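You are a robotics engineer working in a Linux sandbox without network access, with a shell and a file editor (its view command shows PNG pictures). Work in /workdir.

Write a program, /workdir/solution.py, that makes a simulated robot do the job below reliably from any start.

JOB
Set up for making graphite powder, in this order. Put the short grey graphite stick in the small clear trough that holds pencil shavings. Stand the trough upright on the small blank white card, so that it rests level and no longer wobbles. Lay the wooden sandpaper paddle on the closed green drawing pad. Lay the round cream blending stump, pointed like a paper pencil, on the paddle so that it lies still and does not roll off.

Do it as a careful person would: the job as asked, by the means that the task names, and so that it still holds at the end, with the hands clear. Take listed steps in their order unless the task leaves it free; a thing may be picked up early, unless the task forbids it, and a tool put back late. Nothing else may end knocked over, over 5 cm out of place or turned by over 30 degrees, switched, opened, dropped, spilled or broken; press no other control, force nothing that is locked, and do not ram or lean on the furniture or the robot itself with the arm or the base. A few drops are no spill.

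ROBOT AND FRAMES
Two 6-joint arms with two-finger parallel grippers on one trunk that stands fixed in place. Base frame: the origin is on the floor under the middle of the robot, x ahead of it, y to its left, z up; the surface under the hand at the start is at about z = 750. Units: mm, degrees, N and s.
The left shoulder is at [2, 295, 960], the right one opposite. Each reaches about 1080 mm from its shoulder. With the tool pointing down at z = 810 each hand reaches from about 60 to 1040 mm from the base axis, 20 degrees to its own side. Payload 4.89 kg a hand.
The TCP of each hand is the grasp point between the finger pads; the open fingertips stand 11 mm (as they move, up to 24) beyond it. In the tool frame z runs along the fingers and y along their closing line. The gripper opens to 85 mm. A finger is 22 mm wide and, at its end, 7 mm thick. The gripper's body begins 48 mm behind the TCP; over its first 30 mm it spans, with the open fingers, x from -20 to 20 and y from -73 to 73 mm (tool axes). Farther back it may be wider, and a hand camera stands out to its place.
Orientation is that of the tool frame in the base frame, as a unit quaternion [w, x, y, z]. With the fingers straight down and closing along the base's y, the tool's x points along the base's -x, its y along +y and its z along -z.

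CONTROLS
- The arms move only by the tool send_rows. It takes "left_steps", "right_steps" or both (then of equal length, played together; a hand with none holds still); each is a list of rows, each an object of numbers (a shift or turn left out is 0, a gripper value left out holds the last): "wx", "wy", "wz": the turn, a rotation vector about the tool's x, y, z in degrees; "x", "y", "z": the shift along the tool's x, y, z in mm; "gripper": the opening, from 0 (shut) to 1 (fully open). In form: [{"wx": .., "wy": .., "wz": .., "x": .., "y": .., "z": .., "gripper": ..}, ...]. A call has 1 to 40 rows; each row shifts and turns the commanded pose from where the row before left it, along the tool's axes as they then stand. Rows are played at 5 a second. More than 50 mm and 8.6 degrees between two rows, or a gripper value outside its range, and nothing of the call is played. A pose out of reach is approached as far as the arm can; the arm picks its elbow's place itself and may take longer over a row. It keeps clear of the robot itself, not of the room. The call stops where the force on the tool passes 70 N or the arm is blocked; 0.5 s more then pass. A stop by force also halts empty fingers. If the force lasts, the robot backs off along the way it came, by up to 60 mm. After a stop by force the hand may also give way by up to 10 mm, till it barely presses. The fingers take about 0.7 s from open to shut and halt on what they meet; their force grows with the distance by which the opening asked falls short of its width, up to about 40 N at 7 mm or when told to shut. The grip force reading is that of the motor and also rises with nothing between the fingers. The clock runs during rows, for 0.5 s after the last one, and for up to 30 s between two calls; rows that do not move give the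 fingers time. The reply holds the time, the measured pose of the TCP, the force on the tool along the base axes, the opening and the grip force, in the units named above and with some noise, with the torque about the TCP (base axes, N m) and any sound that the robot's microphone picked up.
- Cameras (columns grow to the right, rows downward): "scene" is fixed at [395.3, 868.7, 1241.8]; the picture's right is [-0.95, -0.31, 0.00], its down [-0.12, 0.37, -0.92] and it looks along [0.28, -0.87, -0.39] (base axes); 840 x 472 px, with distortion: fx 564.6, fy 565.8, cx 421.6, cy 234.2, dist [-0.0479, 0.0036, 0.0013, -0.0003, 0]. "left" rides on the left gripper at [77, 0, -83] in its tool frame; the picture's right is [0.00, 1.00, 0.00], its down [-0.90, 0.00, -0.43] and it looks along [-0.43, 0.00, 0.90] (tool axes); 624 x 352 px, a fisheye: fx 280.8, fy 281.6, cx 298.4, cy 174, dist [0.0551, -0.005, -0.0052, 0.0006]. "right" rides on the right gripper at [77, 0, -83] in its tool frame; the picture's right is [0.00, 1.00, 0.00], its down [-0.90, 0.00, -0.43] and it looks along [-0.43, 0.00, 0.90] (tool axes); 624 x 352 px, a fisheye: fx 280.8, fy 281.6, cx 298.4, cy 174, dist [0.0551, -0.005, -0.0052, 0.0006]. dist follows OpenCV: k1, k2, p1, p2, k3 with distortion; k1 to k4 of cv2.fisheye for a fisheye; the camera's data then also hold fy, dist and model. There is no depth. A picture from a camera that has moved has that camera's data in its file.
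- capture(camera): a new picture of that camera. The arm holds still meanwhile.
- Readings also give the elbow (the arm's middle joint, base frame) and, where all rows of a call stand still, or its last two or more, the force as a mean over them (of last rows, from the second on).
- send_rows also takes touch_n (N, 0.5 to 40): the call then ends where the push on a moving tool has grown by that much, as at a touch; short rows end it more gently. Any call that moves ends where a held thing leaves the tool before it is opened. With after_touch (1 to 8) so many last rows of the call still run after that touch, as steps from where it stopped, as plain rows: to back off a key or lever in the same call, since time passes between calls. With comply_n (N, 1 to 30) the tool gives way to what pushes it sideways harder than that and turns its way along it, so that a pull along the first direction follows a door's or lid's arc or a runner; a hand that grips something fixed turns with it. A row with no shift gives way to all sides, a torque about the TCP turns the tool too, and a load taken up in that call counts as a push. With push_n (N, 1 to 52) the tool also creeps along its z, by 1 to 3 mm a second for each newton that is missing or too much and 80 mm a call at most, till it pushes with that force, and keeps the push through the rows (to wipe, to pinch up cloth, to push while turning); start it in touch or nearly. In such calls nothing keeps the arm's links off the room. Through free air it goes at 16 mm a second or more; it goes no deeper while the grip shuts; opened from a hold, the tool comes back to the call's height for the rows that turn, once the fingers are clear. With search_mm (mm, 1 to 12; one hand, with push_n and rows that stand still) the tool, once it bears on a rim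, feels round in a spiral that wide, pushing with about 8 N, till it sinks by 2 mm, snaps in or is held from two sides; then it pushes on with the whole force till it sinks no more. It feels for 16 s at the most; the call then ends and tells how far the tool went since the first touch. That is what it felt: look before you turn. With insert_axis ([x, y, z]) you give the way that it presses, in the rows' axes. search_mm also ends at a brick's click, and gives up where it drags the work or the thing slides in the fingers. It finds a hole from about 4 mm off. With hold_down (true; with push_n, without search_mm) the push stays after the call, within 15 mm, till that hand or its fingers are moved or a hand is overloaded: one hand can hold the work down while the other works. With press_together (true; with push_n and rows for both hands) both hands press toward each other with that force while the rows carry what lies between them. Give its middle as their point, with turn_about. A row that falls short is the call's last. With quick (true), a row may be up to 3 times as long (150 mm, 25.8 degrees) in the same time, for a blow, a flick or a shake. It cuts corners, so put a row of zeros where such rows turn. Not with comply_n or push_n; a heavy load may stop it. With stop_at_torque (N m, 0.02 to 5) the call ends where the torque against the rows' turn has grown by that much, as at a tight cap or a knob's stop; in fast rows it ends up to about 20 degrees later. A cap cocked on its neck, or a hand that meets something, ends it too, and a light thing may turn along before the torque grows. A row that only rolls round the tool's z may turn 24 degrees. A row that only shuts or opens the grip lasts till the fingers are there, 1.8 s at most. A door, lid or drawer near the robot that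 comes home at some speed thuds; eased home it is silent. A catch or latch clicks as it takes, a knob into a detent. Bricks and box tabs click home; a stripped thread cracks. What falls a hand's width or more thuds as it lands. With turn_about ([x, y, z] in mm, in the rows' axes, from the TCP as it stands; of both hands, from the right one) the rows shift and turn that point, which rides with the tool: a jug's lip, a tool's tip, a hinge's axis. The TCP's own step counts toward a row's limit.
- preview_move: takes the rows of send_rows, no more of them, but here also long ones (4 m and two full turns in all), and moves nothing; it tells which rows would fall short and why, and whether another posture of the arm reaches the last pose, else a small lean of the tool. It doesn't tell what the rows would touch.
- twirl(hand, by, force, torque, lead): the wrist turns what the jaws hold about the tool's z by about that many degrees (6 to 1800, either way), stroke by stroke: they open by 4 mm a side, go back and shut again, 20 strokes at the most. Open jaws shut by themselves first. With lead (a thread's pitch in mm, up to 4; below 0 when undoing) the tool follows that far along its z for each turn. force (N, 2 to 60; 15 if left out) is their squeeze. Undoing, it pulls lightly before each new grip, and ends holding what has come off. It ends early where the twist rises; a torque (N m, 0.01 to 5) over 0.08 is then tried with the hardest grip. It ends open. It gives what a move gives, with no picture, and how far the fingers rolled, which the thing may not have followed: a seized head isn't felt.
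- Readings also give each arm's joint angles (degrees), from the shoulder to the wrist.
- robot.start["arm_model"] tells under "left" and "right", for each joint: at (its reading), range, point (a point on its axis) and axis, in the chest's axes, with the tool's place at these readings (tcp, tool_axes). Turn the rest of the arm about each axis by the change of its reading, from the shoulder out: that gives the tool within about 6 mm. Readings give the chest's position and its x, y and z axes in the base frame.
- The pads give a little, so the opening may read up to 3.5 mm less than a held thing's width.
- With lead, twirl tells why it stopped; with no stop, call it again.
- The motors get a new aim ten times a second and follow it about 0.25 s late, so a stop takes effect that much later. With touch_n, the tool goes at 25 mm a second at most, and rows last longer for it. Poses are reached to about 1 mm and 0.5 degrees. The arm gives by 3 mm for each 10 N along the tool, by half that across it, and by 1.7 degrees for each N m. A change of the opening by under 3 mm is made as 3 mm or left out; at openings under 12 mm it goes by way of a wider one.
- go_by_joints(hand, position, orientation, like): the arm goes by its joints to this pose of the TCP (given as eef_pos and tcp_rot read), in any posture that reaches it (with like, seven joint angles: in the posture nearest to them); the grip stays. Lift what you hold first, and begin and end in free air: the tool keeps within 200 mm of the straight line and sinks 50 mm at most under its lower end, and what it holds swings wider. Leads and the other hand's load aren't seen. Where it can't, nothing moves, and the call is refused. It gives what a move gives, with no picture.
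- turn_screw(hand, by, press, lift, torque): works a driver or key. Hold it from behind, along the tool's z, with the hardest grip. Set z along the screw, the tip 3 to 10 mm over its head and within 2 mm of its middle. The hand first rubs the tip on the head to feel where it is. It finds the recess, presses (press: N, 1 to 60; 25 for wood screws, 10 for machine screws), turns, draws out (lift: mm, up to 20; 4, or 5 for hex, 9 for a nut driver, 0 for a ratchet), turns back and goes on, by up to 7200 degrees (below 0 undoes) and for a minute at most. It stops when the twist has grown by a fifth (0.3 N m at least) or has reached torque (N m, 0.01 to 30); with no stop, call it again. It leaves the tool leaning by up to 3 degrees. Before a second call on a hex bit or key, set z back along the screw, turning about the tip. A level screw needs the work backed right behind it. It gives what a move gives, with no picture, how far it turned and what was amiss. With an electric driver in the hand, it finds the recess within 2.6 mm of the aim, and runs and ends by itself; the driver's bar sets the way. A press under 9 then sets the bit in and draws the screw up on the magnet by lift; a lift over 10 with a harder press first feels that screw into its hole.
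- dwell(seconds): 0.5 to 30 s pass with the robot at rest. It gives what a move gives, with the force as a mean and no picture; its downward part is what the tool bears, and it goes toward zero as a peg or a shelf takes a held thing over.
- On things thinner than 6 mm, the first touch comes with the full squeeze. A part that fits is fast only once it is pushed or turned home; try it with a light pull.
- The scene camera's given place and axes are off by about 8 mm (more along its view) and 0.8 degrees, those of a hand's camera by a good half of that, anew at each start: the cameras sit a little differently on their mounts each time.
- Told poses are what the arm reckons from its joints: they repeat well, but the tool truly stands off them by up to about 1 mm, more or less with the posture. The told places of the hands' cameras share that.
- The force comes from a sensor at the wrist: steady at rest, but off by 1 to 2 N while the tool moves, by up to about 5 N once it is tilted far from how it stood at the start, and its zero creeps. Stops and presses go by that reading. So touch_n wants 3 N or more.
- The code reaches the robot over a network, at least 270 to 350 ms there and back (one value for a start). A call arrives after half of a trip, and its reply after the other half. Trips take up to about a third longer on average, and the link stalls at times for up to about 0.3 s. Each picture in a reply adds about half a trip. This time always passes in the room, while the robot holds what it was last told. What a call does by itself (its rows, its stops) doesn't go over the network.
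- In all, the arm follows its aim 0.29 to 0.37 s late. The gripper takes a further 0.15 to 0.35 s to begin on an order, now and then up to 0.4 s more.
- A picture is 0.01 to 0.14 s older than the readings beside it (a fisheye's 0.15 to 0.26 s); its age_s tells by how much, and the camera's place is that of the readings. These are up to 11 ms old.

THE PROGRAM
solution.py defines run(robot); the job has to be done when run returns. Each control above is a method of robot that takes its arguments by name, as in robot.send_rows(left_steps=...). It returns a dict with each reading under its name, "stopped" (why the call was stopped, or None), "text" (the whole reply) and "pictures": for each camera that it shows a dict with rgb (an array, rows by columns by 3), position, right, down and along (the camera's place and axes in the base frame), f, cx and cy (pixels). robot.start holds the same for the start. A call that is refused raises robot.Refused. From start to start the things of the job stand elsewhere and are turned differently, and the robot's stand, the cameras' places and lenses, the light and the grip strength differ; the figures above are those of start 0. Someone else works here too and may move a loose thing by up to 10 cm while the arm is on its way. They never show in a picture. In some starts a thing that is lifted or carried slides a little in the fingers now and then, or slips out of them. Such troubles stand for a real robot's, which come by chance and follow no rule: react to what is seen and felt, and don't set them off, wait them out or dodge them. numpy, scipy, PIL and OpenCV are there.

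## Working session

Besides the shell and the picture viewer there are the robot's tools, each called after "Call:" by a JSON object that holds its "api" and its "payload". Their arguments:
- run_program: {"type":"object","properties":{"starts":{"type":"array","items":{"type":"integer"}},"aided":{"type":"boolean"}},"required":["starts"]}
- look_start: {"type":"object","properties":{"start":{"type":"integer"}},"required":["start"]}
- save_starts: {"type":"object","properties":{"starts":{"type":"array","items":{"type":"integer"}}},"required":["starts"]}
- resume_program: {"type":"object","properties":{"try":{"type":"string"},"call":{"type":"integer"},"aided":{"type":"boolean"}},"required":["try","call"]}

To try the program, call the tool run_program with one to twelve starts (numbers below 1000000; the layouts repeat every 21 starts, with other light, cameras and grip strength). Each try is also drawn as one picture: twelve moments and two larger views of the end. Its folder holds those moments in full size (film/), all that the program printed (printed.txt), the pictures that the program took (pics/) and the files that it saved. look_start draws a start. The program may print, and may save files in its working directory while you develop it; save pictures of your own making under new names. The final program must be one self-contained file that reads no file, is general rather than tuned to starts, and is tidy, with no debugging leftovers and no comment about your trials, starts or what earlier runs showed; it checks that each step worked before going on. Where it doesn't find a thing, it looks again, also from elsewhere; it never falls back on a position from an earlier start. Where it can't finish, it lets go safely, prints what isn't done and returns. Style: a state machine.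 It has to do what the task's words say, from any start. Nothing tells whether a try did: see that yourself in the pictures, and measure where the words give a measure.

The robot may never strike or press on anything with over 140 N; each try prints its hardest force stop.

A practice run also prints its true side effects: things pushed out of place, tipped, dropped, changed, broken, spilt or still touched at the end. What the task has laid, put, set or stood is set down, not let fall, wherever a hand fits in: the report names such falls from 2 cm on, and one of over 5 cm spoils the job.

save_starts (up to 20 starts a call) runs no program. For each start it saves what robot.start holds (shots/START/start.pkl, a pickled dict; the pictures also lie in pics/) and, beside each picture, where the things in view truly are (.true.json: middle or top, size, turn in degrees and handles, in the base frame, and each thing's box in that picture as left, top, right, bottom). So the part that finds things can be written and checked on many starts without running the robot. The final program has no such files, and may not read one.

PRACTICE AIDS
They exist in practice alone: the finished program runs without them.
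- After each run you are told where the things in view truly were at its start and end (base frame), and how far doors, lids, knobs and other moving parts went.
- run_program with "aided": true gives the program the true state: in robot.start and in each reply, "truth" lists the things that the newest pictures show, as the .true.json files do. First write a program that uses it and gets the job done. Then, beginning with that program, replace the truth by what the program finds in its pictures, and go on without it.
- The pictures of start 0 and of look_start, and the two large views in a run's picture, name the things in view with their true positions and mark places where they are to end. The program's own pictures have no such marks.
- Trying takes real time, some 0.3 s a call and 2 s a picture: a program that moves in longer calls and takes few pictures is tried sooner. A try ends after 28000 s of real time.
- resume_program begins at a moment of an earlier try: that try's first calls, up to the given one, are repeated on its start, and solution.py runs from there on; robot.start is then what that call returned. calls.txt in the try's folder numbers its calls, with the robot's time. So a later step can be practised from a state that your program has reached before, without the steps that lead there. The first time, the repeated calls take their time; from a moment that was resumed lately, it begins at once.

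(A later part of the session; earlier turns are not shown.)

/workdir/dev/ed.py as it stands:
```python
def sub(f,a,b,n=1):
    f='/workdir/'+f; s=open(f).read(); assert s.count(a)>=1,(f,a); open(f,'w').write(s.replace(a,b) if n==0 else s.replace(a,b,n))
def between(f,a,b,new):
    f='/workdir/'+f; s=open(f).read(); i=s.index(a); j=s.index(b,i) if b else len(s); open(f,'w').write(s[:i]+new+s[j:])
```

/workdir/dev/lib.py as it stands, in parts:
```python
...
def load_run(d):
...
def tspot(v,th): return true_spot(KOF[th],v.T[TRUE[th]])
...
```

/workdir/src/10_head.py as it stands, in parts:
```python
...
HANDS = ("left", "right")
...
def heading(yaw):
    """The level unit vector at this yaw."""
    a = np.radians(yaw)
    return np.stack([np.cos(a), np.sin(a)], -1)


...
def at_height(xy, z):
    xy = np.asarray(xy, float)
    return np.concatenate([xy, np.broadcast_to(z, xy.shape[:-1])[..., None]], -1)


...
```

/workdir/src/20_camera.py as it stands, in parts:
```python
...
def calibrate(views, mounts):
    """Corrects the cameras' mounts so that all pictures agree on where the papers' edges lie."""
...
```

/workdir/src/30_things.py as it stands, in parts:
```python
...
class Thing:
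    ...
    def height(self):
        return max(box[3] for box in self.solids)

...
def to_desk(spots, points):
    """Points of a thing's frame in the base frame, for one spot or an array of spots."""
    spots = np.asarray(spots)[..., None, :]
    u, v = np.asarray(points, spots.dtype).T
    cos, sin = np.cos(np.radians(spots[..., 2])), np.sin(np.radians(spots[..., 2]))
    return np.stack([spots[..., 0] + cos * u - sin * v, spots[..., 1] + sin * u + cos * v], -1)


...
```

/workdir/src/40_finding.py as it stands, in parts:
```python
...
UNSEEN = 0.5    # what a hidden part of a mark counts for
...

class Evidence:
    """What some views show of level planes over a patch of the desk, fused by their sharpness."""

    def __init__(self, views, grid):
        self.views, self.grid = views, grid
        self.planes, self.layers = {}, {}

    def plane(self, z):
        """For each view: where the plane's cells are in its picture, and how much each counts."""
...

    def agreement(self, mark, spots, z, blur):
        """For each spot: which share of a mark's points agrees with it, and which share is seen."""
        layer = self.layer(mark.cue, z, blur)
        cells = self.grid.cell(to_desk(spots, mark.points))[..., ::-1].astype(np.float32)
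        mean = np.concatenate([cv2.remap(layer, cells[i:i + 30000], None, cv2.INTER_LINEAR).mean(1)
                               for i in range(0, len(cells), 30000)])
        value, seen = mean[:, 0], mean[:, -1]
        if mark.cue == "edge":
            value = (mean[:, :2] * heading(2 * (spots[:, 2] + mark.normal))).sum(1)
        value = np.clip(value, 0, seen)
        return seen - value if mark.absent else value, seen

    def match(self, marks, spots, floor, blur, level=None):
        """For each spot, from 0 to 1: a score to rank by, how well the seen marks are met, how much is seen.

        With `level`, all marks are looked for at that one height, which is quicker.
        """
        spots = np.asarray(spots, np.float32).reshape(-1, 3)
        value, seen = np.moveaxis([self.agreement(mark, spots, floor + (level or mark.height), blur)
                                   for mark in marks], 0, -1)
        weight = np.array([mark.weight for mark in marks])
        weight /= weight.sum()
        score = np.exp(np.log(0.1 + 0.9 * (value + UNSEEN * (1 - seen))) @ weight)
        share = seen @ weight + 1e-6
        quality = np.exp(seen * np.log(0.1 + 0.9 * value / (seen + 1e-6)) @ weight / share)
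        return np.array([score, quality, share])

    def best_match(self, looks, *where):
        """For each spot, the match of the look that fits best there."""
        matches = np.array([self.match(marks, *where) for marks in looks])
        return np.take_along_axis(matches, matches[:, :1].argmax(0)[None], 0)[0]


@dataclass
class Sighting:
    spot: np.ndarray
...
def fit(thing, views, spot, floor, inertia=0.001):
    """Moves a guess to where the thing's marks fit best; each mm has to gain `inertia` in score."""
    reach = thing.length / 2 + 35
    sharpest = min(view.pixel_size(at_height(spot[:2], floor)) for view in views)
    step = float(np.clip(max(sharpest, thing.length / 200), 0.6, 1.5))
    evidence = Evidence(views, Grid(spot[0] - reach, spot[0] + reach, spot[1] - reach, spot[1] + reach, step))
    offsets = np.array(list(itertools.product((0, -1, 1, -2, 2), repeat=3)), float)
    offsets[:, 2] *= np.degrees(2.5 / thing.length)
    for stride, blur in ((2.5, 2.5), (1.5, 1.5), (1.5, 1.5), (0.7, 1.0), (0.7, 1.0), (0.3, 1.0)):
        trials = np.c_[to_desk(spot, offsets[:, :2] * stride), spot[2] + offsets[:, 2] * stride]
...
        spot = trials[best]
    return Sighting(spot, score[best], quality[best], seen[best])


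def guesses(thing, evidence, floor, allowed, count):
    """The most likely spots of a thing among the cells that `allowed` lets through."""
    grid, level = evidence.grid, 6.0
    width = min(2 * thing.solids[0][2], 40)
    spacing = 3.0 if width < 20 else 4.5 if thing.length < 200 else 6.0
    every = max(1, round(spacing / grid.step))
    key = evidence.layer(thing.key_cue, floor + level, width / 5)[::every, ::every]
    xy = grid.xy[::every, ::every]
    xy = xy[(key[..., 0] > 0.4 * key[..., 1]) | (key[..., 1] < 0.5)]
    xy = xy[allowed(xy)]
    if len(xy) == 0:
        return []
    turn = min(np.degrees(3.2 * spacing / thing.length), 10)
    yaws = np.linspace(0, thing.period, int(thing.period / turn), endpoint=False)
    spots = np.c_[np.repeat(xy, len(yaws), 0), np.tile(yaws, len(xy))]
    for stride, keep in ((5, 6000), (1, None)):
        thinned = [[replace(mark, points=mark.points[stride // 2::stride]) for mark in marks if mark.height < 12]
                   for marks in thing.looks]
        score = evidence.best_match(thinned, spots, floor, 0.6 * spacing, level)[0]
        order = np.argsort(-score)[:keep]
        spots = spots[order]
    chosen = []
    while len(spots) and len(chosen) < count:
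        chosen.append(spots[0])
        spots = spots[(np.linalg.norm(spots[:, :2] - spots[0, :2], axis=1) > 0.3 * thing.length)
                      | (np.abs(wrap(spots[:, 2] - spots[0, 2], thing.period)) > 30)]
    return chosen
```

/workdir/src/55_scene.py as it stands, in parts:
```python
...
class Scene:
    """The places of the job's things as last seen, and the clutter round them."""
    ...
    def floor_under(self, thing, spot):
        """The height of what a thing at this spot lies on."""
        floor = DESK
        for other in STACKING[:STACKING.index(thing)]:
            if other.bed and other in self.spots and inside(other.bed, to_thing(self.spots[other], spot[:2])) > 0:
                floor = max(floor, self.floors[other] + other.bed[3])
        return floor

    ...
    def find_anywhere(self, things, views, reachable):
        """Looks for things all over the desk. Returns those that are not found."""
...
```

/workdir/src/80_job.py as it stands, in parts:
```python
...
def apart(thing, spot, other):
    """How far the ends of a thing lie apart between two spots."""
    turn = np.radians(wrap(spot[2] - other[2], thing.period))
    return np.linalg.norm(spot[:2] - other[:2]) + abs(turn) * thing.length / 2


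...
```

Call:
{"api": "run_program", "payload": {"starts": [2,3,4,5,7,8,9,10,11], "aided": true}}

```text
start 2: the program ran to its end; ended at 405 s after 155 calls; force stops 0; side effects: none; picture: runs/009_start2/film.png
truly, at the start (base frame, mm): graphite stick middle [485.0, -297.0, 753.0], turned -159.0 degrees; shavings tray middle [485.0, -398.0, 769.0], turned -47.0 degrees; small mount board middle [583.0, 80.0, 751.0], turned -87.0 degrees; sandpaper lead pointer middle [720.0, -372.0, 754.0], turned 112.0 degrees; drawing pad middle [519.0, 313.0, 755.0], turned 158.0 degrees; blending stump middle [999.0, 329.0, 755.0], turned 44.0 degrees; sharpener crank middle [675.0, -676.0, 830.0], turned to 90.0 degrees (shut 0.0, open 360.0); shading study middle [880.0, -445.0, 751.0], turned -2.0 degrees; battery eraser middle [834.0, -194.0, 759.0], turned -6.0 degrees; eraser button middle [854.0, -196.0, 769.0], slid to -0.0 (shut 0.0, open 2.0); eraser nib middle [895.0, -201.0, 759.0], turned to -0.0 degrees (shut 0.0, open 360.0); block eraser middle [800.0, -125.0, 756.0], turned 10.0 degrees; drawing pencil middle [857.0, 120.0, 754.0], turned 71.0 degrees; drawing pencil middle [848.0, 4.0, 753.0], turned -1.0 degrees; drawing pencil middle [853.0, -4.0, 753.0], turned -1.0 degrees; drawing pencil middle [855.0, -11.0, 753.0], turned -1.0 degrees
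truly, at the end (base frame, mm): graphite stick middle [587.0, 87.0, 760.0], turned 167.0 degrees; shavings tray middle [583.0, 76.0, 771.0], turned -12.0 degrees; small mount board middle [583.0, 80.0, 751.0], turned -87.0 degrees; sandpaper lead pointer middle [524.0, 320.0, 764.0], turned 98.0 degrees; drawing pad middle [519.0, 313.0, 755.0], turned 158.0 degrees; blending stump middle [520.0, 350.0, 774.0], turned 98.0 degrees; sharpener crank middle [675.0, -676.0, 830.0], turned to 90.0 degrees (shut 0.0, open 360.0)
truly, parts that move: sharpener crank turns from 0 (shut) to 360 (open) degrees: 90 at the start, 90 to 90 on the way, 90 at the end; eraser button slides from 0 (shut) to 2 (open) mm: -0 at the start, -0 to -0 on the way, -0 at the end; eraser nib turns from 0 (shut) to 360 (open) degrees: -0 at the start, -0 to -0 on the way, -0 at the end; lamp switch turns from -9 (shut) to 9 (open) degrees: 9 at the start, 9 to 9 on the way, 9 at the end; lamp arm turns from 0 (shut) to -70 (open) degrees: -0 at the start, -0 to -0 on the way, -0 at the end; left desk drawer slides from 0 (shut) to 330 (open) mm: 0 at the start, 0 to 0 on the way, 0 at the end; right desk drawer slides from 0 (shut) to 330 (open) mm: 0 at the start, 0 to 0 on the way, 0 at the end; lamp head turns from 0 (shut) to 45 (open) degrees: -0 at the start, -0 to -0 on the way, -0 at the end
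Done: stick in the trough, trough on the card, paddle on the pad, stump on the paddle.
states 51 {'choose_step': 6, 'plan': 6, 'approach': 5, 'grasp': 5, 'lift': 5, 'aim': 5, 'inspect': 1, 'recover': 1, 'search_near': 1} pics 41

start 3: the program ran to its end; ended at 118 s after 48 calls; force stops 0; side effects: none; picture: runs/009_start3/film.png
truly, at the start (base frame, mm): graphite stick middle [697.0, -519.0, 753.0], turned -74.0 degrees; shavings tray middle [520.0, -409.0, 769.0], turned -114.0 degrees; small mount board middle [545.0, -30.0, 751.0], turned -158.0 degrees; sandpaper lead pointer middle [788.0, -302.0, 754.0], turned 25.0 degrees; drawing pad middle [556.0, 185.0, 755.0], turned -17.0 degrees; blending stump middle [900.0, 365.0, 755.0], turned -86.0 degrees; sharpener crank middle [675.0, -676.0, 830.0], turned to 90.0 degrees (shut 0.0, open 360.0)
truly, at the end (base frame, mm): graphite stick middle [697.0, -519.0, 753.0], turned -74.0 degrees; shavings tray middle [520.0, -409.0, 769.0], turned -114.0 degrees; small mount board middle [545.0, -30.0, 751.0], turned -158.0 degrees; sandpaper lead pointer middle [788.0, -302.0, 754.0], turned 25.0 degrees; drawing pad middle [556.0, 185.0, 755.0], turned -17.0 degrees; blending stump middle [900.0, 365.0, 755.0], turned -86.0 degrees; sharpener crank middle [675.0, -676.0, 830.0], turned to 90.0 degrees (shut 0.0, open 360.0); right desk drawer middle [650.0, -220.0, 654.0], slid to 0.0 (shut 0.0, open 330.0); shading study middle [880.0, -445.0, 751.0], turned -2.0 degrees; battery eraser middle [834.0, -194.0, 759.0], turned -6.0 degrees; block eraser middle [800.0, -125.0, 756.0], turned 10.0 degrees
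truly, parts that move: sharpener crank turns from 0 (shut) to 360 (open) degrees: 90 at the start, 90 to 90 on the way, 90 at the end; left desk drawer slides from 0 (shut) to 330 (open) mm: 0 at the start, 0 to 0 on the way, 0 at the end; right desk drawer slides from 0 (shut) to 330 (open) mm: 0 at the start, 0 to 0 on the way, 0 at the end; lamp switch turns from -9 (shut) to 9 (open) degrees: 9 at the start, 9 to 9 on the way, 9 at the end; lamp head turns from 0 (shut) to 45 (open) degrees: -0 at the start, -0 to -0 on the way, -0 at the end; eraser button slides from 0 (shut) to 2 (open) mm: -0 at the start, -0 to -0 on the way, -0 at the end; eraser nib turns from 0 (shut) to 360 (open) degrees: -0 at the start, -0 to -0 on the way, -0 at the end; spray button slides from 0 (shut) to 6 (open) mm: -0 at the start, -0 to -0 on the way, -0 at the end
Stopped: no hand can take the graphite stick where it lies.
Not done: the graphite stick is not seen in the shavings trough.
Not done: the shavings trough is not seen on the white card.
Not done: the sandpaper paddle is not seen on the drawing pad.
Not done: the blending stump is not seen on the sandpaper paddle.
states 4 {'inspect': 1} pics 23

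start 4: the program did not end by itself; ended at 35 s after 21 calls; force stops 0; side effects: none; picture: runs/009_start4/film.png
truly, at the start (base frame, mm): graphite stick middle [351.0, -207.0, 753.0], turned -111.0 degrees; shavings tray middle [276.0, -37.0, 769.0], turned 86.0 degrees; small mount board middle [440.0, -69.0, 751.0], turned 49.0 degrees; sandpaper lead pointer middle [800.0, -149.0, 754.0], turned 79.0 degrees; drawing pad middle [409.0, 136.0, 755.0], turned -80.0 degrees; blending stump middle [906.0, 256.0, 755.0], turned 97.0 degrees; drawing pencil middle [657.0, 170.0, 754.0], turned 71.0 degrees; sketch sheet middle [675.0, 208.0, 750.0], its own corners [[526.0, 312.0, 750.0], [527.0, 102.0, 750.0], [824.0, 103.0, 750.0], [823.0, 313.0, 750.0]], 100% lying open; shading study middle [680.0, -395.0, 751.0], turned -2.0 degrees; drawing pencil middle [648.0, 54.0, 753.0], turned -1.0 degrees; drawing pencil middle [653.0, 46.0, 753.0], turned -1.0 degrees; spray button middle [900.0, -400.0, 887.0], slid to -0.0 (shut 0.0, open 6.0); drawing pencil middle [655.0, 38.0, 753.0], turned -1.0 degrees; yellow artificial flower bunch middle [744.0, 70.0, 782.0], turned -90.0 degrees; blue artificial flower bunch middle [747.0, 58.0, 784.0], turned -90.0 degrees; red artificial flower bunch middle [761.0, 76.0, 783.0], turned -90.0 degrees
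truly, at the end (base frame, mm): graphite stick middle [351.0, -207.0, 753.0], turned -111.0 degrees; shavings tray middle [276.0, -37.0, 769.0], turned 86.0 degrees; small mount board middle [440.0, -69.0, 751.0], turned 49.0 degrees; sandpaper lead pointer middle [800.0, -149.0, 754.0], turned 79.0 degrees; drawing pad middle [409.0, 136.0, 755.0], turned -80.0 degrees; blending stump middle [906.0, 256.0, 755.0], turned 97.0 degrees; eraser button middle [654.0, -147.0, 769.0], slid to -0.0 (shut 0.0, open 2.0); battery eraser middle [634.0, -144.0, 759.0], turned -6.0 degrees; block eraser middle [600.0, -75.0, 756.0], turned 10.0 degrees; eraser nib middle [695.0, -151.0, 759.0], turned to -0.0 degrees (shut 0.0, open 360.0); blending brush middle [680.0, 500.0, 754.0], turned 0.0 degrees; kneaded eraser middle [715.0, -70.0, 756.0]; drawing pencil middle [655.0, 38.0, 753.0], turned -1.0 degrees; drawing pencil middle [653.0, 46.0, 753.0], turned -1.0 degrees; drawing pencil middle [648.0, 54.0, 753.0], turned -1.0 degrees; blue artificial flower bunch middle [747.0, 58.0, 784.0], turned -90.0 degrees
truly, parts that move: spray button slides from 0 (shut) to 6 (open) mm: -0 at the start, -0 to -0 on the way, -0 at the end; lamp switch turns from -9 (shut) to 9 (open) degrees: 9 at the start, 9 to 9 on the way, 9 at the end; lamp head turns from 0 (shut) to 45 (open) degrees: -0 at the start, -0 to -0 on the way, -0 at the end; eraser button slides from 0 (shut) to 2 (open) mm: -0 at the start, -0 to -0 on the way, -0 at the end; sharpener crank turns from 0 (shut) to 360 (open) degrees: 90 at the start, 90 to 90 on the way, 90 at the end; eraser nib turns from 0 (shut) to 360 (open) degrees: -0 at the start, -0 to -0 on the way, -0 at the end

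start 5: the program did not end by itself; ended at 35 s after 21 calls; force stops 0; side effects: none; picture: runs/009_start5/film.png
truly, at the start (base frame, mm): graphite stick middle [608.0, -322.0, 753.0], turned 136.0 degrees; shavings tray middle [419.0, -196.0, 769.0], turned -15.0 degrees; small mount board middle [490.0, -40.0, 751.0], turned 28.0 degrees; sandpaper lead pointer middle [679.0, -413.0, 754.0], turned -80.0 degrees; drawing pad middle [543.0, 235.0, 755.0], turned -66.0 degrees; blending stump middle [723.0, 508.0, 755.0], turned -19.0 degrees; sharpener crank middle [625.0, -677.0, 830.0], turned to 90.0 degrees (shut 0.0, open 360.0); shading study middle [830.0, -445.0, 751.0], turned -2.0 degrees; battery eraser middle [783.0, -194.0, 759.0], turned -6.0 degrees; right desk drawer middle [600.0, -220.0, 654.0], slid to 0.0 (shut 0.0, open 330.0); block eraser middle [750.0, -125.0, 756.0], turned 10.0 degrees; drawing pencil middle [807.0, 120.0, 754.0], turned 71.0 degrees
truly, at the end (base frame, mm): graphite stick middle [608.0, -322.0, 753.0], turned 136.0 degrees; shavings tray middle [419.0, -196.0, 769.0], turned -15.0 degrees; small mount board middle [490.0, -40.0, 751.0], turned 28.0 degrees; sandpaper lead pointer middle [679.0, -413.0, 754.0], turned -80.0 degrees; drawing pad middle [543.0, 235.0, 755.0], turned -66.0 degrees; blending stump middle [723.0, 508.0, 755.0], turned -19.0 degrees; block eraser middle [750.0, -125.0, 756.0], turned 10.0 degrees; battery eraser middle [783.0, -194.0, 759.0], turned -6.0 degrees; eraser button middle [804.0, -197.0, 769.0], slid to -0.0 (shut 0.0, open 2.0); left desk drawer middle [600.0, 520.0, 654.0], slid to 0.0 (shut 0.0, open 330.0); right desk drawer middle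 [600.0, -220.0, 654.0], slid to 0.0 (shut 0.0, open 330.0); drawing pencil middle [805.0, -12.0, 753.0], turned -1.0 degrees; drawing pencil middle [798.0, 4.0, 753.0], turned -1.0 degrees; drawing pencil middle [803.0, -4.0, 753.0], turned -1.0 degrees; blending brush middle [830.0, 450.0, 754.0], turned 0.0 degrees; kneaded eraser middle [865.0, -120.0, 756.0]
truly, parts that move: sharpener crank turns from 0 (shut) to 360 (open) degrees: 90 at the start, 90 to 90 on the way, 90 at the end; right desk drawer slides from 0 (shut) to 330 (open) mm: 0 at the start, 0 to 0 on the way, 0 at the end; lamp arm turns from 0 (shut) to -70 (open) degrees: -0 at the start, -0 to -0 on the way, -0 at the end; lamp switch turns from -9 (shut) to 9 (open) degrees: 9 at the start, 9 to 9 on the way, 9 at the end; left desk drawer slides from 0 (shut) to 330 (open) mm: 0 at the start, 0 to 0 on the way, 0 at the end; lamp head turns from 0 (shut) to 45 (open) degrees: -0 at the start, -0 to -0 on the way, -0 at the end; eraser nib turns from 0 (shut) to 360 (open) degrees: -0 at the start, -0 to -0 on the way, -0 at the end; spray button slides from 0 (shut) to 6 (open) mm: -0 at the start, -0 to -0 on the way, -0 at the end

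start 7: the program ran to its end; ended at 305 s after 115 calls; force stops 0; side effects: none; picture: runs/009_start7/film.png
truly, at the start (base frame, mm): graphite stick middle [484.0, -456.0, 753.0], turned 25.0 degrees; shavings tray middle [588.0, -326.0, 769.0], turned -77.0 degrees; small mount board middle [522.0, -167.0, 751.0], turned 135.0 degrees; sandpaper lead pointer middle [747.0, -338.0, 754.0], turned -178.0 degrees; drawing pad middle [520.0, 297.0, 755.0], turned -177.0 degrees; blending stump middle [841.0, 339.0, 755.0], turned 176.0 degrees; sharpener crank middle [625.0, -676.0, 830.0], turned to 90.0 degrees (shut 0.0, open 360.0); battery eraser middle [784.0, -194.0, 759.0], turned -6.0 degrees; eraser button middle [804.0, -196.0, 769.0], slid to -0.0 (shut 0.0, open 2.0); block eraser middle [750.0, -125.0, 756.0], turned 10.0 degrees; shading study middle [830.0, -445.0, 751.0], turned -2.0 degrees; drawing pencil middle [807.0, 120.0, 754.0], turned 71.0 degrees; drawing pencil middle [798.0, 4.0, 753.0], turned -1.0 degrees; drawing pencil middle [803.0, -4.0, 753.0], turned -1.0 degrees; drawing pencil middle [805.0, -11.0, 753.0], turned -1.0 degrees; sketch sheet middle [825.0, 158.0, 750.0], its own corners [[676.0, 263.0, 750.0], [677.0, 53.0, 750.0], [974.0, 53.0, 750.0], [973.0, 263.0, 750.0]], 100% lying open
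truly, at the end (base frame, mm): graphite stick middle [527.0, -170.0, 760.0], turned 60.0 degrees; shavings tray middle [519.0, -164.0, 771.0], turned -120.0 degrees; small mount board middle [522.0, -167.0, 751.0], turned 135.0 degrees; sandpaper lead pointer middle [523.0, 305.0, 764.0], turned -117.0 degrees; drawing pad middle [520.0, 297.0, 755.0], turned -177.0 degrees; blending stump middle [509.0, 276.0, 774.0], turned -118.0 degrees; sharpener crank middle [625.0, -676.0, 830.0], turned to 90.0 degrees (shut 0.0, open 360.0)
truly, parts that move: sharpener crank turns from 0 (shut) to 360 (open) degrees: 90 at the start, 90 to 90 on the way, 90 at the end; eraser button slides from 0 (shut) to 2 (open) mm: -0 at the start, -0 to -0 on the way, -0 at the end; lamp switch turns from -9 (shut) to 9 (open) degrees: 9 at the start, 9 to 9 on the way, 9 at the end; eraser nib turns from 0 (shut) to 360 (open) degrees: -0 at the start, -0 to -0 on the way, -0 at the end; spray button slides from 0 (shut) to 6 (open) mm: -0 at the start, -0 to -0 on the way, -0 at the end
Done: stick in the trough, trough on the card, paddle on the pad, stump on the paddle.
states 41 {} pics 31

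start 8: the program ran to its end; ended at 298 s after 118 calls; force stops 0; side effects: none; picture: runs/009_start8/film.png
truly, at the start (base frame, mm): graphite stick middle [669.0, -123.0, 753.0], turned -177.0 degrees; shavings tray middle [489.0, -226.0, 769.0], turned -179.0 degrees; small mount board middle [541.0, -74.0, 751.0], turned -95.0 degrees; sandpaper lead pointer middle [737.0, -275.0, 754.0], turned -180.0 degrees; drawing pad middle [510.0, 203.0, 755.0], turned 103.0 degrees; blending stump middle [789.0, 461.0, 755.0], turned -168.0 degrees; drawing pencil middle [798.0, 54.0, 753.0], turned -1.0 degrees; drawing pencil middle [803.0, 46.0, 753.0], turned -1.0 degrees; drawing pencil middle [805.0, 38.0, 753.0], turned -1.0 degrees; drawing pencil middle [807.0, 170.0, 754.0], turned 71.0 degrees; block eraser middle [750.0, -75.0, 756.0], turned 10.0 degrees; sketch sheet middle [825.0, 208.0, 750.0], its own corners [[676.0, 312.0, 750.0], [677.0, 102.0, 750.0], [974.0, 103.0, 750.0], [973.0, 313.0, 750.0]], 100% lying open; yellow artificial flower bunch middle [894.0, 70.0, 782.0], turned -90.0 degrees; blue artificial flower bunch middle [897.0, 58.0, 784.0], turned -90.0 degrees; sharpener crank middle [625.0, -627.0, 830.0], turned to 90.0 degrees (shut 0.0, open 360.0); paper slip middle [872.0, 95.0, 750.0], its own corners [[900.0, 101.0, 750.0], [843.0, 100.0, 750.0], [843.0, 90.0, 750.0], [900.0, 90.0, 750.0]], 100% lying open
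truly, at the end (base frame, mm): graphite stick middle [539.0, -81.0, 760.0], turned 173.0 degrees; shavings tray middle [542.0, -70.0, 771.0], turned 175.0 degrees; small mount board middle [541.0, -74.0, 751.0], turned -95.0 degrees; sandpaper lead pointer middle [516.0, 205.0, 764.0], turned -136.0 degrees; drawing pad middle [510.0, 203.0, 755.0], turned 103.0 degrees; blending stump middle [493.0, 183.0, 774.0], turned -137.0 degrees; sharpener crank middle [625.0, -627.0, 830.0], turned to 90.0 degrees (shut 0.0, open 360.0); left desk drawer middle [600.0, 570.0, 654.0], slid to 0.0 (shut 0.0, open 330.0)
truly, parts that move: sharpener crank turns from 0 (shut) to 360 (open) degrees: 90 at the start, 90 to 90 on the way, 90 at the end; lamp arm turns from 0 (shut) to -70 (open) degrees: -0 at the start, -0 to -0 on the way, -0 at the end; lamp switch turns from -9 (shut) to 9 (open) degrees: 9 at the start, 9 to 9 on the way, 9 at the end; right desk drawer slides from 0 (shut) to 330 (open) mm: 0 at the start, 0 to 0 on the way, 0 at the end; left desk drawer slides from 0 (shut) to 330 (open) mm: 0 at the start, 0 to 0 on the way, 0 at the end; lamp head turns from 0 (shut) to 45 (open) degrees: -0 at the start, -0 to -0 on the way, -0 at the end; spray button slides from 0 (shut) to 6 (open) mm: -0 at the start, -0 to -0 on the way, -0 at the end; eraser button slides from 0 (shut) to 2 (open) mm: -0 at the start, -0 to -0 on the way, -0 at the end
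Done: stick in the trough, trough on the card, paddle on the pad, stump on the paddle.
states 41 {} pics 32

start 9: the program did not end by itself; ended at 36 s after 21 calls; force stops 0; side effects: none; picture: runs/009_start9/film.png
truly, at the start (base frame, mm): graphite stick middle [524.0, -320.0, 753.0], turned 13.0 degrees; shavings tray middle [643.0, -430.0, 769.0], turned -132.0 degrees; small mount board middle [507.0, -95.0, 751.0], turned 126.0 degrees; sandpaper lead pointer middle [671.0, -228.0, 754.0], turned -8.0 degrees; drawing pad middle [554.0, 168.0, 755.0], turned 31.0 degrees; blending stump middle [1004.0, 385.0, 755.0], turned 174.0 degrees; sharpener crank middle [675.0, -627.0, 830.0], turned to 90.0 degrees (shut 0.0, open 360.0); shading study middle [880.0, -395.0, 751.0], turned -2.0 degrees; block eraser middle [800.0, -75.0, 756.0], turned 10.0 degrees; drawing pencil middle [848.0, 54.0, 753.0], turned -1.0 degrees; drawing pencil middle [853.0, 46.0, 753.0], turned -1.0 degrees; drawing pencil middle [855.0, 38.0, 753.0], turned -1.0 degrees; drawing pencil middle [857.0, 170.0, 754.0], turned 71.0 degrees; battery eraser middle [834.0, -144.0, 759.0], turned -6.0 degrees
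truly, at the end (base frame, mm): graphite stick middle [524.0, -320.0, 753.0], turned 13.0 degrees; shavings tray middle [643.0, -430.0, 769.0], turned -132.0 degrees; small mount board middle [507.0, -95.0, 751.0], turned 126.0 degrees; sandpaper lead pointer middle [671.0, -228.0, 754.0], turned -8.0 degrees; drawing pad middle [554.0, 168.0, 755.0], turned 31.0 degrees; blending stump middle [1004.0, 385.0, 755.0], turned 174.0 degrees; block eraser middle [800.0, -75.0, 756.0], turned 10.0 degrees; battery eraser middle [834.0, -144.0, 759.0], turned -6.0 degrees; eraser button middle [854.0, -147.0, 769.0], slid to -0.0 (shut 0.0, open 2.0); eraser nib middle [895.0, -151.0, 759.0], turned to -0.0 degrees (shut 0.0, open 360.0); blending brush middle [880.0, 500.0, 754.0], turned 0.0 degrees; drawing pencil middle [855.0, 38.0, 753.0], turned -1.0 degrees; drawing pencil middle [848.0, 54.0, 753.0], turned -1.0 degrees; drawing pencil middle [853.0, 46.0, 753.0], turned -1.0 degrees; kneaded eraser middle [915.0, -70.0, 756.0]
truly, parts that move: sharpener crank turns from 0 (shut) to 360 (open) degrees: 90 at the start, 90 to 90 on the way, 90 at the end; lamp switch turns from -9 (shut) to 9 (open) degrees: 9 at the start, 9 to 9 on the way, 9 at the end; lamp arm turns from 0 (shut) to -70 (open) degrees: -0 at the start, -0 to -0 on the way, -0 at the end; left desk drawer slides from 0 (shut) to 330 (open) mm: 0 at the start, 0 to 0 on the way, 0 at the end; right desk drawer slides from 0 (shut) to 330 (open) mm: 0 at the start, 0 to 0 on the way, 0 at the end; eraser button slides from 0 (shut) to 2 (open) mm: -0 at the start, -0 to -0 on the way, -0 at the end; eraser nib turns from 0 (shut) to 360 (open) degrees: -0 at the start, -0 to -0 on the way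, -0 at the end; spray button slides from 0 (shut) to 6 (open) mm: -0 at the start, -0 to -0 on the way, -0 at the end

start 10: the program ran to its end; ended at 306 s after 123 calls; force stops 0; side effects: none; picture: runs/009_start10/film.png
truly, at the start (base frame, mm): graphite stick middle [559.0, -276.0, 753.0], turned -58.0 degrees; shavings tray middle [454.0, -110.0, 769.0], turned 50.0 degrees; small mount board middle [601.0, -148.0, 751.0], turned 62.0 degrees; sandpaper lead pointer middle [908.0, -291.0, 754.0], turned 2.0 degrees; drawing pad middle [524.0, 141.0, 755.0], turned 173.0 degrees; blending stump middle [632.0, 357.0, 755.0], turned -9.0 degrees; drawing pencil middle [798.0, 54.0, 753.0], turned -1.0 degrees; drawing pencil middle [803.0, 46.0, 753.0], turned -1.0 degrees; sharpener crank middle [625.0, -627.0, 830.0], turned to 90.0 degrees (shut 0.0, open 360.0); drawing pencil middle [805.0, 38.0, 753.0], turned -1.0 degrees; drawing pencil middle [807.0, 170.0, 754.0], turned 71.0 degrees; block eraser middle [750.0, -75.0, 756.0], turned 10.0 degrees; shading study middle [830.0, -395.0, 751.0], turned -2.0 degrees; battery eraser middle [784.0, -144.0, 759.0], turned -6.0 degrees; eraser button middle [804.0, -147.0, 769.0], slid to -0.0 (shut 0.0, open 2.0); sketch sheet middle [825.0, 208.0, 750.0], its own corners [[676.0, 312.0, 750.0], [677.0, 102.0, 750.0], [974.0, 103.0, 750.0], [973.0, 313.0, 750.0]], 100% lying open
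truly, at the end (base frame, mm): graphite stick middle [603.0, -144.0, 760.0], turned 168.0 degrees; shavings tray middle [600.0, -154.0, 771.0], turned -13.0 degrees; small mount board middle [601.0, -148.0, 751.0], turned 62.0 degrees; sandpaper lead pointer middle [525.0, 145.0, 764.0], turned -66.0 degrees; drawing pad middle [524.0, 141.0, 755.0], turned 173.0 degrees; blending stump middle [538.0, 118.0, 774.0], turned -66.0 degrees; sharpener crank middle [625.0, -627.0, 830.0], turned to 90.0 degrees (shut 0.0, open 360.0); left desk drawer middle [600.0, 570.0, 654.0], slid to 0.0 (shut 0.0, open 330.0)
truly, parts that move: sharpener crank turns from 0 (shut) to 360 (open) degrees: 90 at the start, 90 to 90 on the way, 90 at the end; eraser button slides from 0 (shut) to 2 (open) mm: -0 at the start, -0 to -0 on the way, -0 at the end; lamp arm turns from 0 (shut) to -70 (open) degrees: -0 at the start, -0 to -0 on the way, -0 at the end; lamp switch turns from -9 (shut) to 9 (open) degrees: 9 at the start, 9 to 9 on the way, 9 at the end; right desk drawer slides from 0 (shut) to 330 (open) mm: 0 at the start, 0 to 0 on the way, 0 at the end; left desk drawer slides from 0 (shut) to 330 (open) mm: 0 at the start, 0 to 0 on the way, 0 at the end; lamp head turns from 0 (shut) to 45 (open) degrees: -0 at the start, -0 to -0 on the way, -0 at the end; spray button slides from 0 (shut) to 6 (open) mm: -0 at the start, -0 to -0 on the way, -0 at the end
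Done: stick in the trough, trough on the card, paddle on the pad, stump on the paddle.
states 44 {'plan': 5, 'approach': 5, 'grasp': 5} pics 32

start 11: the program did not end by itself; ended at 37 s after 21 calls; force stops 0; side effects: none; picture: runs/009_start11/film.png
truly, at the start (base frame, mm): graphite stick middle [435.0, -359.0, 753.0], turned 2.0 degrees; shavings tray middle [673.0, -361.0, 769.0], turned 159.0 degrees; small mount board middle [447.0, -26.0, 751.0], turned 3.0 degrees; sandpaper lead pointer middle [830.0, -263.0, 754.0], turned 4.0 degrees; drawing pad middle [565.0, 364.0, 755.0], turned 97.0 degrees; blending stump middle [872.0, 344.0, 755.0], turned 29.0 degrees; sharpener crank middle [625.0, -676.0, 830.0], turned to 90.0 degrees (shut 0.0, open 360.0); shading study middle [830.0, -445.0, 751.0], turned -2.0 degrees; drawing pencil middle [807.0, 120.0, 754.0], turned 71.0 degrees; drawing pencil middle [798.0, 4.0, 753.0], turned -1.0 degrees; sketch sheet middle [825.0, 158.0, 750.0], its own corners [[676.0, 263.0, 750.0], [677.0, 53.0, 750.0], [974.0, 53.0, 750.0], [973.0, 263.0, 750.0]], 100% lying open; drawing pencil middle [803.0, -4.0, 753.0], turned -1.0 degrees; drawing pencil middle [805.0, -11.0, 753.0], turned -1.0 degrees; battery eraser middle [784.0, -194.0, 759.0], turned -6.0 degrees; eraser button middle [804.0, -196.0, 769.0], slid to -0.0 (shut 0.0, open 2.0); block eraser middle [750.0, -125.0, 756.0], turned 10.0 degrees
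truly, at the end (base frame, mm): graphite stick middle [435.0, -359.0, 753.0], turned 2.0 degrees; shavings tray middle [673.0, -361.0, 769.0], turned 159.0 degrees; small mount board middle [447.0, -26.0, 751.0], turned 3.0 degrees; sandpaper lead pointer middle [830.0, -263.0, 754.0], turned 4.0 degrees; drawing pad middle [565.0, 364.0, 755.0], turned 97.0 degrees; blending stump middle [872.0, 344.0, 755.0], turned 29.0 degrees; block eraser middle [750.0, -125.0, 756.0], turned 10.0 degrees; battery eraser middle [784.0, -194.0, 759.0], turned -6.0 degrees; eraser button middle [804.0, -196.0, 769.0], slid to -0.0 (shut 0.0, open 2.0); left desk drawer middle [600.0, 520.0, 654.0], slid to 0.0 (shut 0.0, open 330.0); right desk drawer middle [600.0, -220.0, 654.0], slid to 0.0 (shut 0.0, open 330.0); drawing pencil middle [805.0, -11.0, 753.0], turned -1.0 degrees; drawing pencil middle [798.0, 4.0, 753.0], turned -1.0 degrees; drawing pencil middle [803.0, -4.0, 753.0], turned -1.0 degrees; blending brush middle [830.0, 450.0, 754.0], turned 0.0 degrees; kneaded eraser middle [865.0, -120.0, 756.0]
truly, parts that move: sharpener crank turns from 0 (shut) to 360 (open) degrees: 90 at the start, 90 to 90 on the way, 90 at the end; eraser button slides from 0 (shut) to 2 (open) mm: -0 at the start, -0 to -0 on the way, -0 at the end; lamp switch turns from -9 (shut) to 9 (open) degrees: 9 at the start, 9 to 9 on the way, 9 at the end; right desk drawer slides from 0 (shut) to 330 (open) mm: 0 at the start, 0 to 0 on the way, 0 at the end; left desk drawer slides from 0 (shut) to 330 (open) mm: 0 at the start, 0 to 0 on the way, 0 at the end; lamp head turns from 0 (shut) to 45 (open) degrees: -0 at the start, -0 to -0 on the way, -0 at the end; eraser nib turns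 from 0 (shut) to 360 (open) degrees: -0 at the start, -0 to -0 on the way, -0 at the end; spray button slides from 0 (shut) to 6 (open) mm: -0 at the start, -0 to -0 on the way, -0 at the end
```

```bash
cd /workdir; ls -la runs/009_start4; cat runs/009_start4/printed.txt; tail -3 runs/009_start4/calls.txt; free -m; cat /sys/fs/cgroup/memory.max /sys/fs/cgroup/memory.peak /sys/fs/cgroup/memory.events 2>/dev/null; dmesg 2>/dev/null | tail -5; cat > /tmp/a.py <<'E'
import sys,resource; sys.path.insert(0,'dev')
from lib import *
def mem(t): print(t,resource.getrusage(0).ru_maxrss//1024,'MB',round(time.process_time(),1))
mem('import'); views,m=load_run('runs/008_start4'); views=views[:16]; mem('load')
for h in HANDS: m[h][:]=0
calibrate(views,m); mem('cal'); sc=Scene(views); mem('clutter'); sc.find_anywhere(THINGS,views,lambda xy: xy[...,0]>0); mem('find')
E
python /tmp/a.py
```

```text
total 1288
drwxr-xr-x  4 agent agent    4096 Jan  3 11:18 .
drwxr-xr-x 33 agent agent    4096 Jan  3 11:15 ..
-rw-r--r--  1 agent agent     377 Jan  1  1970 calls.txt
drwxr-xr-x  2 agent agent    4096 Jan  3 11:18 film
-rw-r--r--  1 agent agent 1221070 Jan  1  1970 film.png
drwxr-xr-x  2 agent agent    4096 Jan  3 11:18 pics
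-rw-r--r--  1 agent agent       0 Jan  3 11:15 printed.txt
-rw-r--r--  1 agent agent   73564 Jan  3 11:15 solution.py
19 33.4 s send_rows
20 33.8 s capture
21 34.2 s capture
               total        used        free      shared  buff/cache   available
Mem:            3984         339        3481          13         382        3644
Swap:              0           0           0
import 90 MB 0.5
load 186 MB 0.7
cal 192 MB 3.8
clutter 307 MB 5.6
find 1339 MB 27.3
```

```bash
cd /workdir && python - <<'E'
import sys; sys.path.insert(0,'/workdir/dev')
from ed import *
f='src/40_finding.py'
between(f,"    def agreement(self","@dataclass\nclass Sighting",'''    def agreement(self, mark, spots, z, blur):
        """For each spot: which share of a mark's points agrees with it, and which share is seen."""
        layer = self.layer(mark.cue, z, blur)
        cells = ((to_desk(spots, mark.points) - self.grid.origin) / self.grid.step)[..., ::-1].astype(np.float32)
        mean = cv2.reduce(cv2.remap(layer, cells, None, cv2.INTER_LINEAR), 1, cv2.REDUCE_AVG)[:, 0]
        value, seen = mean[:, 0], mean[:, -1]
        if mark.cue == "edge":
            value = (mean[:, :2] * heading(2 * (spots[:, 2] + mark.normal))).sum(1)
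        value = np.clip(value, 0, seen)
        return seen - value if mark.absent else value, seen

    def match(self, marks, spots, floor, blur):
        """For each spot, from 0 to 1: a score to rank by, how well the seen marks are met, how much is seen."""
        value, seen = np.moveaxis([self.agreement(mark, spots, floor + mark.height, blur) for mark in marks], 0, -1)
        weight = shares(marks)
        share = seen @ weight + 1e-6
        quality = np.exp(seen * np.log(0.1 + 0.9 * value / (seen + 1e-6)) @ weight / share)
        return np.array([np.exp(log_score(value, seen) @ weight), quality, share])

    def sift(self, marks, spots, z, blur):
        """The spots that fit roughly, with their scores; for speed, all marks are looked for at one height."""
        total = np.zeros(len(spots))
        for share, mark in sorted(zip(shares(marks), marks), key=lambda pair: -pair[0]):
            if len(spots):
                total += share * log_score(*self.agreement(mark, spots, z, blur))
                spots, total = spots[total > np.log(0.45)], total[total > np.log(0.45)]
        return np.c_[spots, total]


''')
sub(f,"class Evidence:",'''def shares(marks):
    weights = np.array([mark.weight for mark in marks])
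    return weights / weights.sum()


def log_score(value, seen):
    return np.log(0.1 + 0.9 * (value + UNSEEN * (1 - seen)))


class Evidence:''')
sub(f,"""        score, quality, seen = evidence.best_match(thing.looks, trials, floor, blur)
        best = np.argmax(score - inertia * np.abs(offsets).sum(1) * stride)
        spot = trials[best]
    return Sighting(spot, score[best], quality[best], seen[best])""","""        matches = max((evidence.match(marks, trials, floor, blur) for marks in thing.looks), key=lambda m: m[0].max())
        best = np.argmax(matches[0] - inertia * np.abs(offsets).sum(1) * stride)
        spot = trials[best]
    return Sighting(spot, *matches[:, best])""")
between(f,"    if len(xy) == 0:\n        return []","    chosen = []",'''    turn = min(np.degrees(3.2 * spacing / thing.length), 10)
    ranked = [np.zeros((0, 4))]
    for marks in thing.looks:
        low = [mark for mark in marks if mark.height < 12]
        sparse = [replace(mark, points=mark.points[2::5]) for mark in low]
        for yaw, first in itertools.product(np.arange(0, thing.period, turn), range(0, len(xy), 30000)):
            spots = at_height(xy[first:first + 30000], yaw).astype(np.float32)
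            rough = evidence.sift(sparse, spots, floor + level, 0.6 * spacing)
            likely = rough[np.argsort(-rough[:, 3])[:300], :3]
            ranked.append(evidence.sift(low, likely, floor + level, 0.6 * spacing))
    ranked = np.concatenate(ranked)
    spots = ranked[np.argsort(-ranked[:, 3]), :3]
''')
E
cat > dev/t_find.py <<'E'
import sys,resource; sys.path.insert(0,'dev')
from lib import *
import lib
for d in sys.argv[1:]:
    views,m=load_run(d); views=views[:16]; t=time.process_time(); sc=Scene(views); out={}
    old=Scene.best_sighting
    def bs(self,th,vs,c,known=None):
        ss=[fit(th,vs,s,self.floor_under(th,s)) for s in c]; tr=tspot(views[15],th)
        good=[i for i,s in enumerate(ss) if apart(th,s.spot,tr)<10]
        out[th]='%s #%s/%d %.2f vs %.2f'%(KOF[th],good[0] if good else '-',len(c),max([ss[i].score for i in good],default=0),max([s.score for s in ss if np.linalg.norm(s.spot[:2]-tr[:2])>25],default=0))
        return max((s for s in ss if s.score>.6),key=lambda s:s.score,default=None)
    Scene.best_sighting=bs
    sc.find_anywhere(THINGS,views,lambda xy: np.minimum(np.hypot(xy[...,0]-60,xy[...,1]-420),np.hypot(xy[...,0]-60,xy[...,1]+420))<1080); Scene.best_sighting=old
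    print(d[-7:],'%.0fs %dMB'%(time.process_time()-t,resource.getrusage(0).ru_maxrss//1024),' | '.join(out.values()))
E
python dev/t_find.py runs/008_start{0,1,4,6} runs/009_start{2,3,7,8,10}
```

```text
_start0 11s 576MB card #0/6 0.91 vs 0.66 | pad #0/5 0.90 vs 0.44 | trough #0/6 0.72 vs 0.39 | paddle #0/6 0.87 vs 0.64 | stump #0/6 0.85 vs 0.74 | stick #2/6 0.75 vs 0.70
_start1 11s 590MB card #0/6 0.87 vs 0.66 | pad #0/5 0.78 vs 0.49 | trough #0/6 0.71 vs 0.38 | paddle #0/5 0.84 vs 0.62 | stump #0/6 0.85 vs 0.72 | stick #0/6 0.85 vs 0.69
_start4 12s 604MB card #0/6 0.90 vs 0.65 | pad #0/6 0.91 vs 0.52 | trough #0/6 0.73 vs 0.36 | paddle #0/6 0.90 vs 0.56 | stump #0/6 0.87 vs 0.63 | stick #1/6 0.85 vs 0.75
_start6 11s 604MB card #0/6 0.91 vs 0.67 | pad #0/6 0.84 vs 0.57 | trough #0/6 0.76 vs 0.40 | paddle #0/5 0.88 vs 0.56 | stump #0/6 0.85 vs 0.74 | stick #0/6 0.87 vs 0.67
_start2 10s 604MB card #0/6 0.90 vs 0.67 | pad #0/6 0.82 vs 0.46 | trough #0/6 0.72 vs 0.35 | paddle #0/6 0.88 vs 0.63 | stump #0/6 0.89 vs 0.73 | stick #0/6 0.84 vs 0.77
_start3 10s 604MB card #0/6 0.89 vs 0.65 | pad #0/6 0.89 vs 0.48 | trough #0/6 0.73 vs 0.38 | paddle #0/6 0.90 vs 0.64 | stump #0/6 0.86 vs 0.73 | stick #2/6 0.85 vs 0.73
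_start7 10s 604MB card #0/6 0.91 vs 0.67 | pad #0/6 0.87 vs 0.44 | trough #0/6 0.73 vs 0.39 | paddle #0/5 0.89 vs 0.53 | stump #0/6 0.86 vs 0.70 | stick #1/6 0.85 vs 0.72
_start8 10s 604MB card #0/6 0.89 vs 0.65 | pad #0/5 0.89 vs 0.53 | trough #0/6 0.74 vs 0.41 | paddle #0/6 0.87 vs 0.55 | stump #0/6 0.87 vs 0.68 | stick #0/6 0.85 vs 0.72
start10 10s 612MB card #0/6 0.90 vs 0.66 | pad #0/6 0.89 vs 0.57 | trough #0/6 0.70 vs 0.40 | paddle #0/6 0.90 vs 0.55 | stump #0/6 0.84 vs 0.69 | stick #0/6 0.82 vs 0.69
```

```bash
cd /workdir && grep -v 'move.* ok' runs/009_start2/out.txt | cut -c1-190 | sed -n 8,200p | grep -n -A12 -B6 'recover\|inspect' | head -70; echo; cut -c1-170 runs/009_start3/out.txt | head -12
```

```text
55-verify sandpaper paddle t 202.9 pic 24
56-    grip right 85.0 -> 85.3 0.1
57-    see drawing pad 1 s0.80 q0.87 v0.79 [519.6 313.4 247.9] err [-0.6  0.4 -0.1]
58-    see sandpaper paddle 1 s0.84 q0.84 v1.00 [ 524.2  320.7 -262.4] err [ 0.7 -0.3 -0.4]
59-choose_step sandpaper paddle t 206.6 pic 25
60-plan blending stump t 206.6 pic 25
61:inspect blending stump t 206.6 pic 25
62-    grip left 85.0 -> 85.3 0.1
63-    grip left 85.0 -> 85.3 0.1
64-    grip left 85.0 -> 85.3 0.1
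65-    grip left 85.0 -> 85.3 0.0
66-    see blending stump 4 s0.86 q0.86 v1.00 [999.5 329.5  43.9] err [ 0.7  0.  -0.1]
67-    grip left 85.0 -> 85.3 0.0
68-    grip left 85.0 -> 85.3 0.1
69-    grip left 85.0 -> 85.3 0.0
70-    grip left 85.0 -> 85.3 0.0
71-    see sandpaper paddle 4 s0.86 q0.86 v1.00 [ 524.3  320.  -262.7] err [-0.  -0.3 -0.7]
72-plan blending stump t 287.1 pic 33
73-    plan left u 0 open 31 cost 6.7 13.7 [ 995.2  325.4  777.9 -136.1  -16.     0. ] [521.  345.9 796.9 -82.7 -16.    0. ] 
--
76-    see blending stump 1 s0.89 q0.89 v1.00 [999.2 328.2  43.9] err [-0.4 -0.7 -0.1]
77-grasp blending stump t 303.2 pic 34
78-    grip left 7.0 -> 10.1 22.2
79-lift blending stump t 312.8 pic 34
80-aim blending stump t 314.6 pic 34
81-    move left SHORT [627.7 339.5 814.9 -82.7 -16.    0. ] top 814.9 err [141.   -6.9 -15.8 -20.8   0.1   0.7] stopped in row 11 (left hand): the held thing left the tool; the commanded pose 
82:recover blending stump t 317.6 pic 34
83-    grip left 19.2 -> 19.1 0.1
84-search_near blending stump t 324.5 pic 34
85-    grip left 85.0 -> 85.3 0.0
86-    see blending stump 1 s0.86 q0.86 v1.00 [796.3 344.2  70.3] err [-0.3 -1.5  0.3]
87-choose_step blending stump t 331.3 pic 35
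88-plan blending stump t 331.3 pic 35
89-    plan left u 0 open 31 cost 0.0 4.9 [796.3 344.2 775.8  70.3   0.    0. ] [520.2 351.8 794.8  97.3   0.    0. ] 
90-approach blending stump t 331.3 pic 35
91-    grip left 31.0 -> 31.0 0.2
92-    see blending stump 1 s0.89 q0.89 v1.00 [ 795.8  345.9 -289.7] err [ 1.1 -0.4  0.3]
93-grasp blending stump t 339.2 pic 36
94-    grip left 7.0 -> 11.2 18.9
--
113-    see drawing pad 1 s0.77 q0.83 v0.78 [519.8 314.  247.9] err [-1.3  0.4 -0.1]
114-    see sandpaper paddle 1 s0.69 q0.79 v0.58 [ 524.2  320.6 -262.3] err [ 0.6 -0.3 -0.3]
115-    see blending stump 1 s0.78 q0.78 v1.00 [521.2 355.4  97.9] err [ 5.2 -1.9 -0.1]
116-watch blending stump t 390.3 pic 40
117-    see blending stump 1 s0.78 q0.78 v1.00 [521.2 355.4  98.2] err [ 5.2 -1.9  0.2]
118-finish blending stump t 398.4 pic 41
119:{'survey': 28.2, 'choose_step': 0.0, 'plan': 5.0, 'approach': 2.4, 'grasp': 0.1, 'lift': 0.0, 'aim': 2.6, 'carry': 0.1, 'set_down': 0.1, 'verify': 5.4, 'inspect': 2.8, 'recover': 0.0, 'searc

survey None t 0.0 pic 2
    see white card 16 s0.89 q0.89 v1.00 [544.7 -29.8  21.8] err [ 0.2 -0.3 -0.2]
    see drawing pad 16 s0.89 q0.89 v1.00 [555.4 184.9  72.7] err [-0.3  0.5 -0.3]
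    see shavings trough 16 s0.73 q0.73 v1.00 [ 529.1 -413.8  335.6] err [ 0.3 -0.6 -0.4]
    see sandpaper paddle 16 s0.90 q0.90 v1.00 [ 787.2 -302.3   24.5] err [-0.9  0.1 -0.5]
    see blending stump 16 s0.86 q0.86 v1.00 [900.4 364.8  94.4] err [0.2 0.4 0.4]
    see graphite stick 16 s0.85 q0.85 v1.00 [ 696.9 -519.2   15.7] err [-0.2 -0.1 -0.3]
choose_step None t 33.4 pic 16
plan graphite stick t 33.4 pic 16
inspect graphite stick t 33.4 pic 16
    move left ok [ 360.  600. 1000.   20.    0.   -0.] top 1020.0 err [ 1.   0.7 -0.7  0.   0.3 -0.2]  
    move right ok [ 706.8 -520.7  981.    -8.9    0.     0. ] top 1020.0 err [-0.2 -0.4  0.6  0.   0.1 -0.1]  
```

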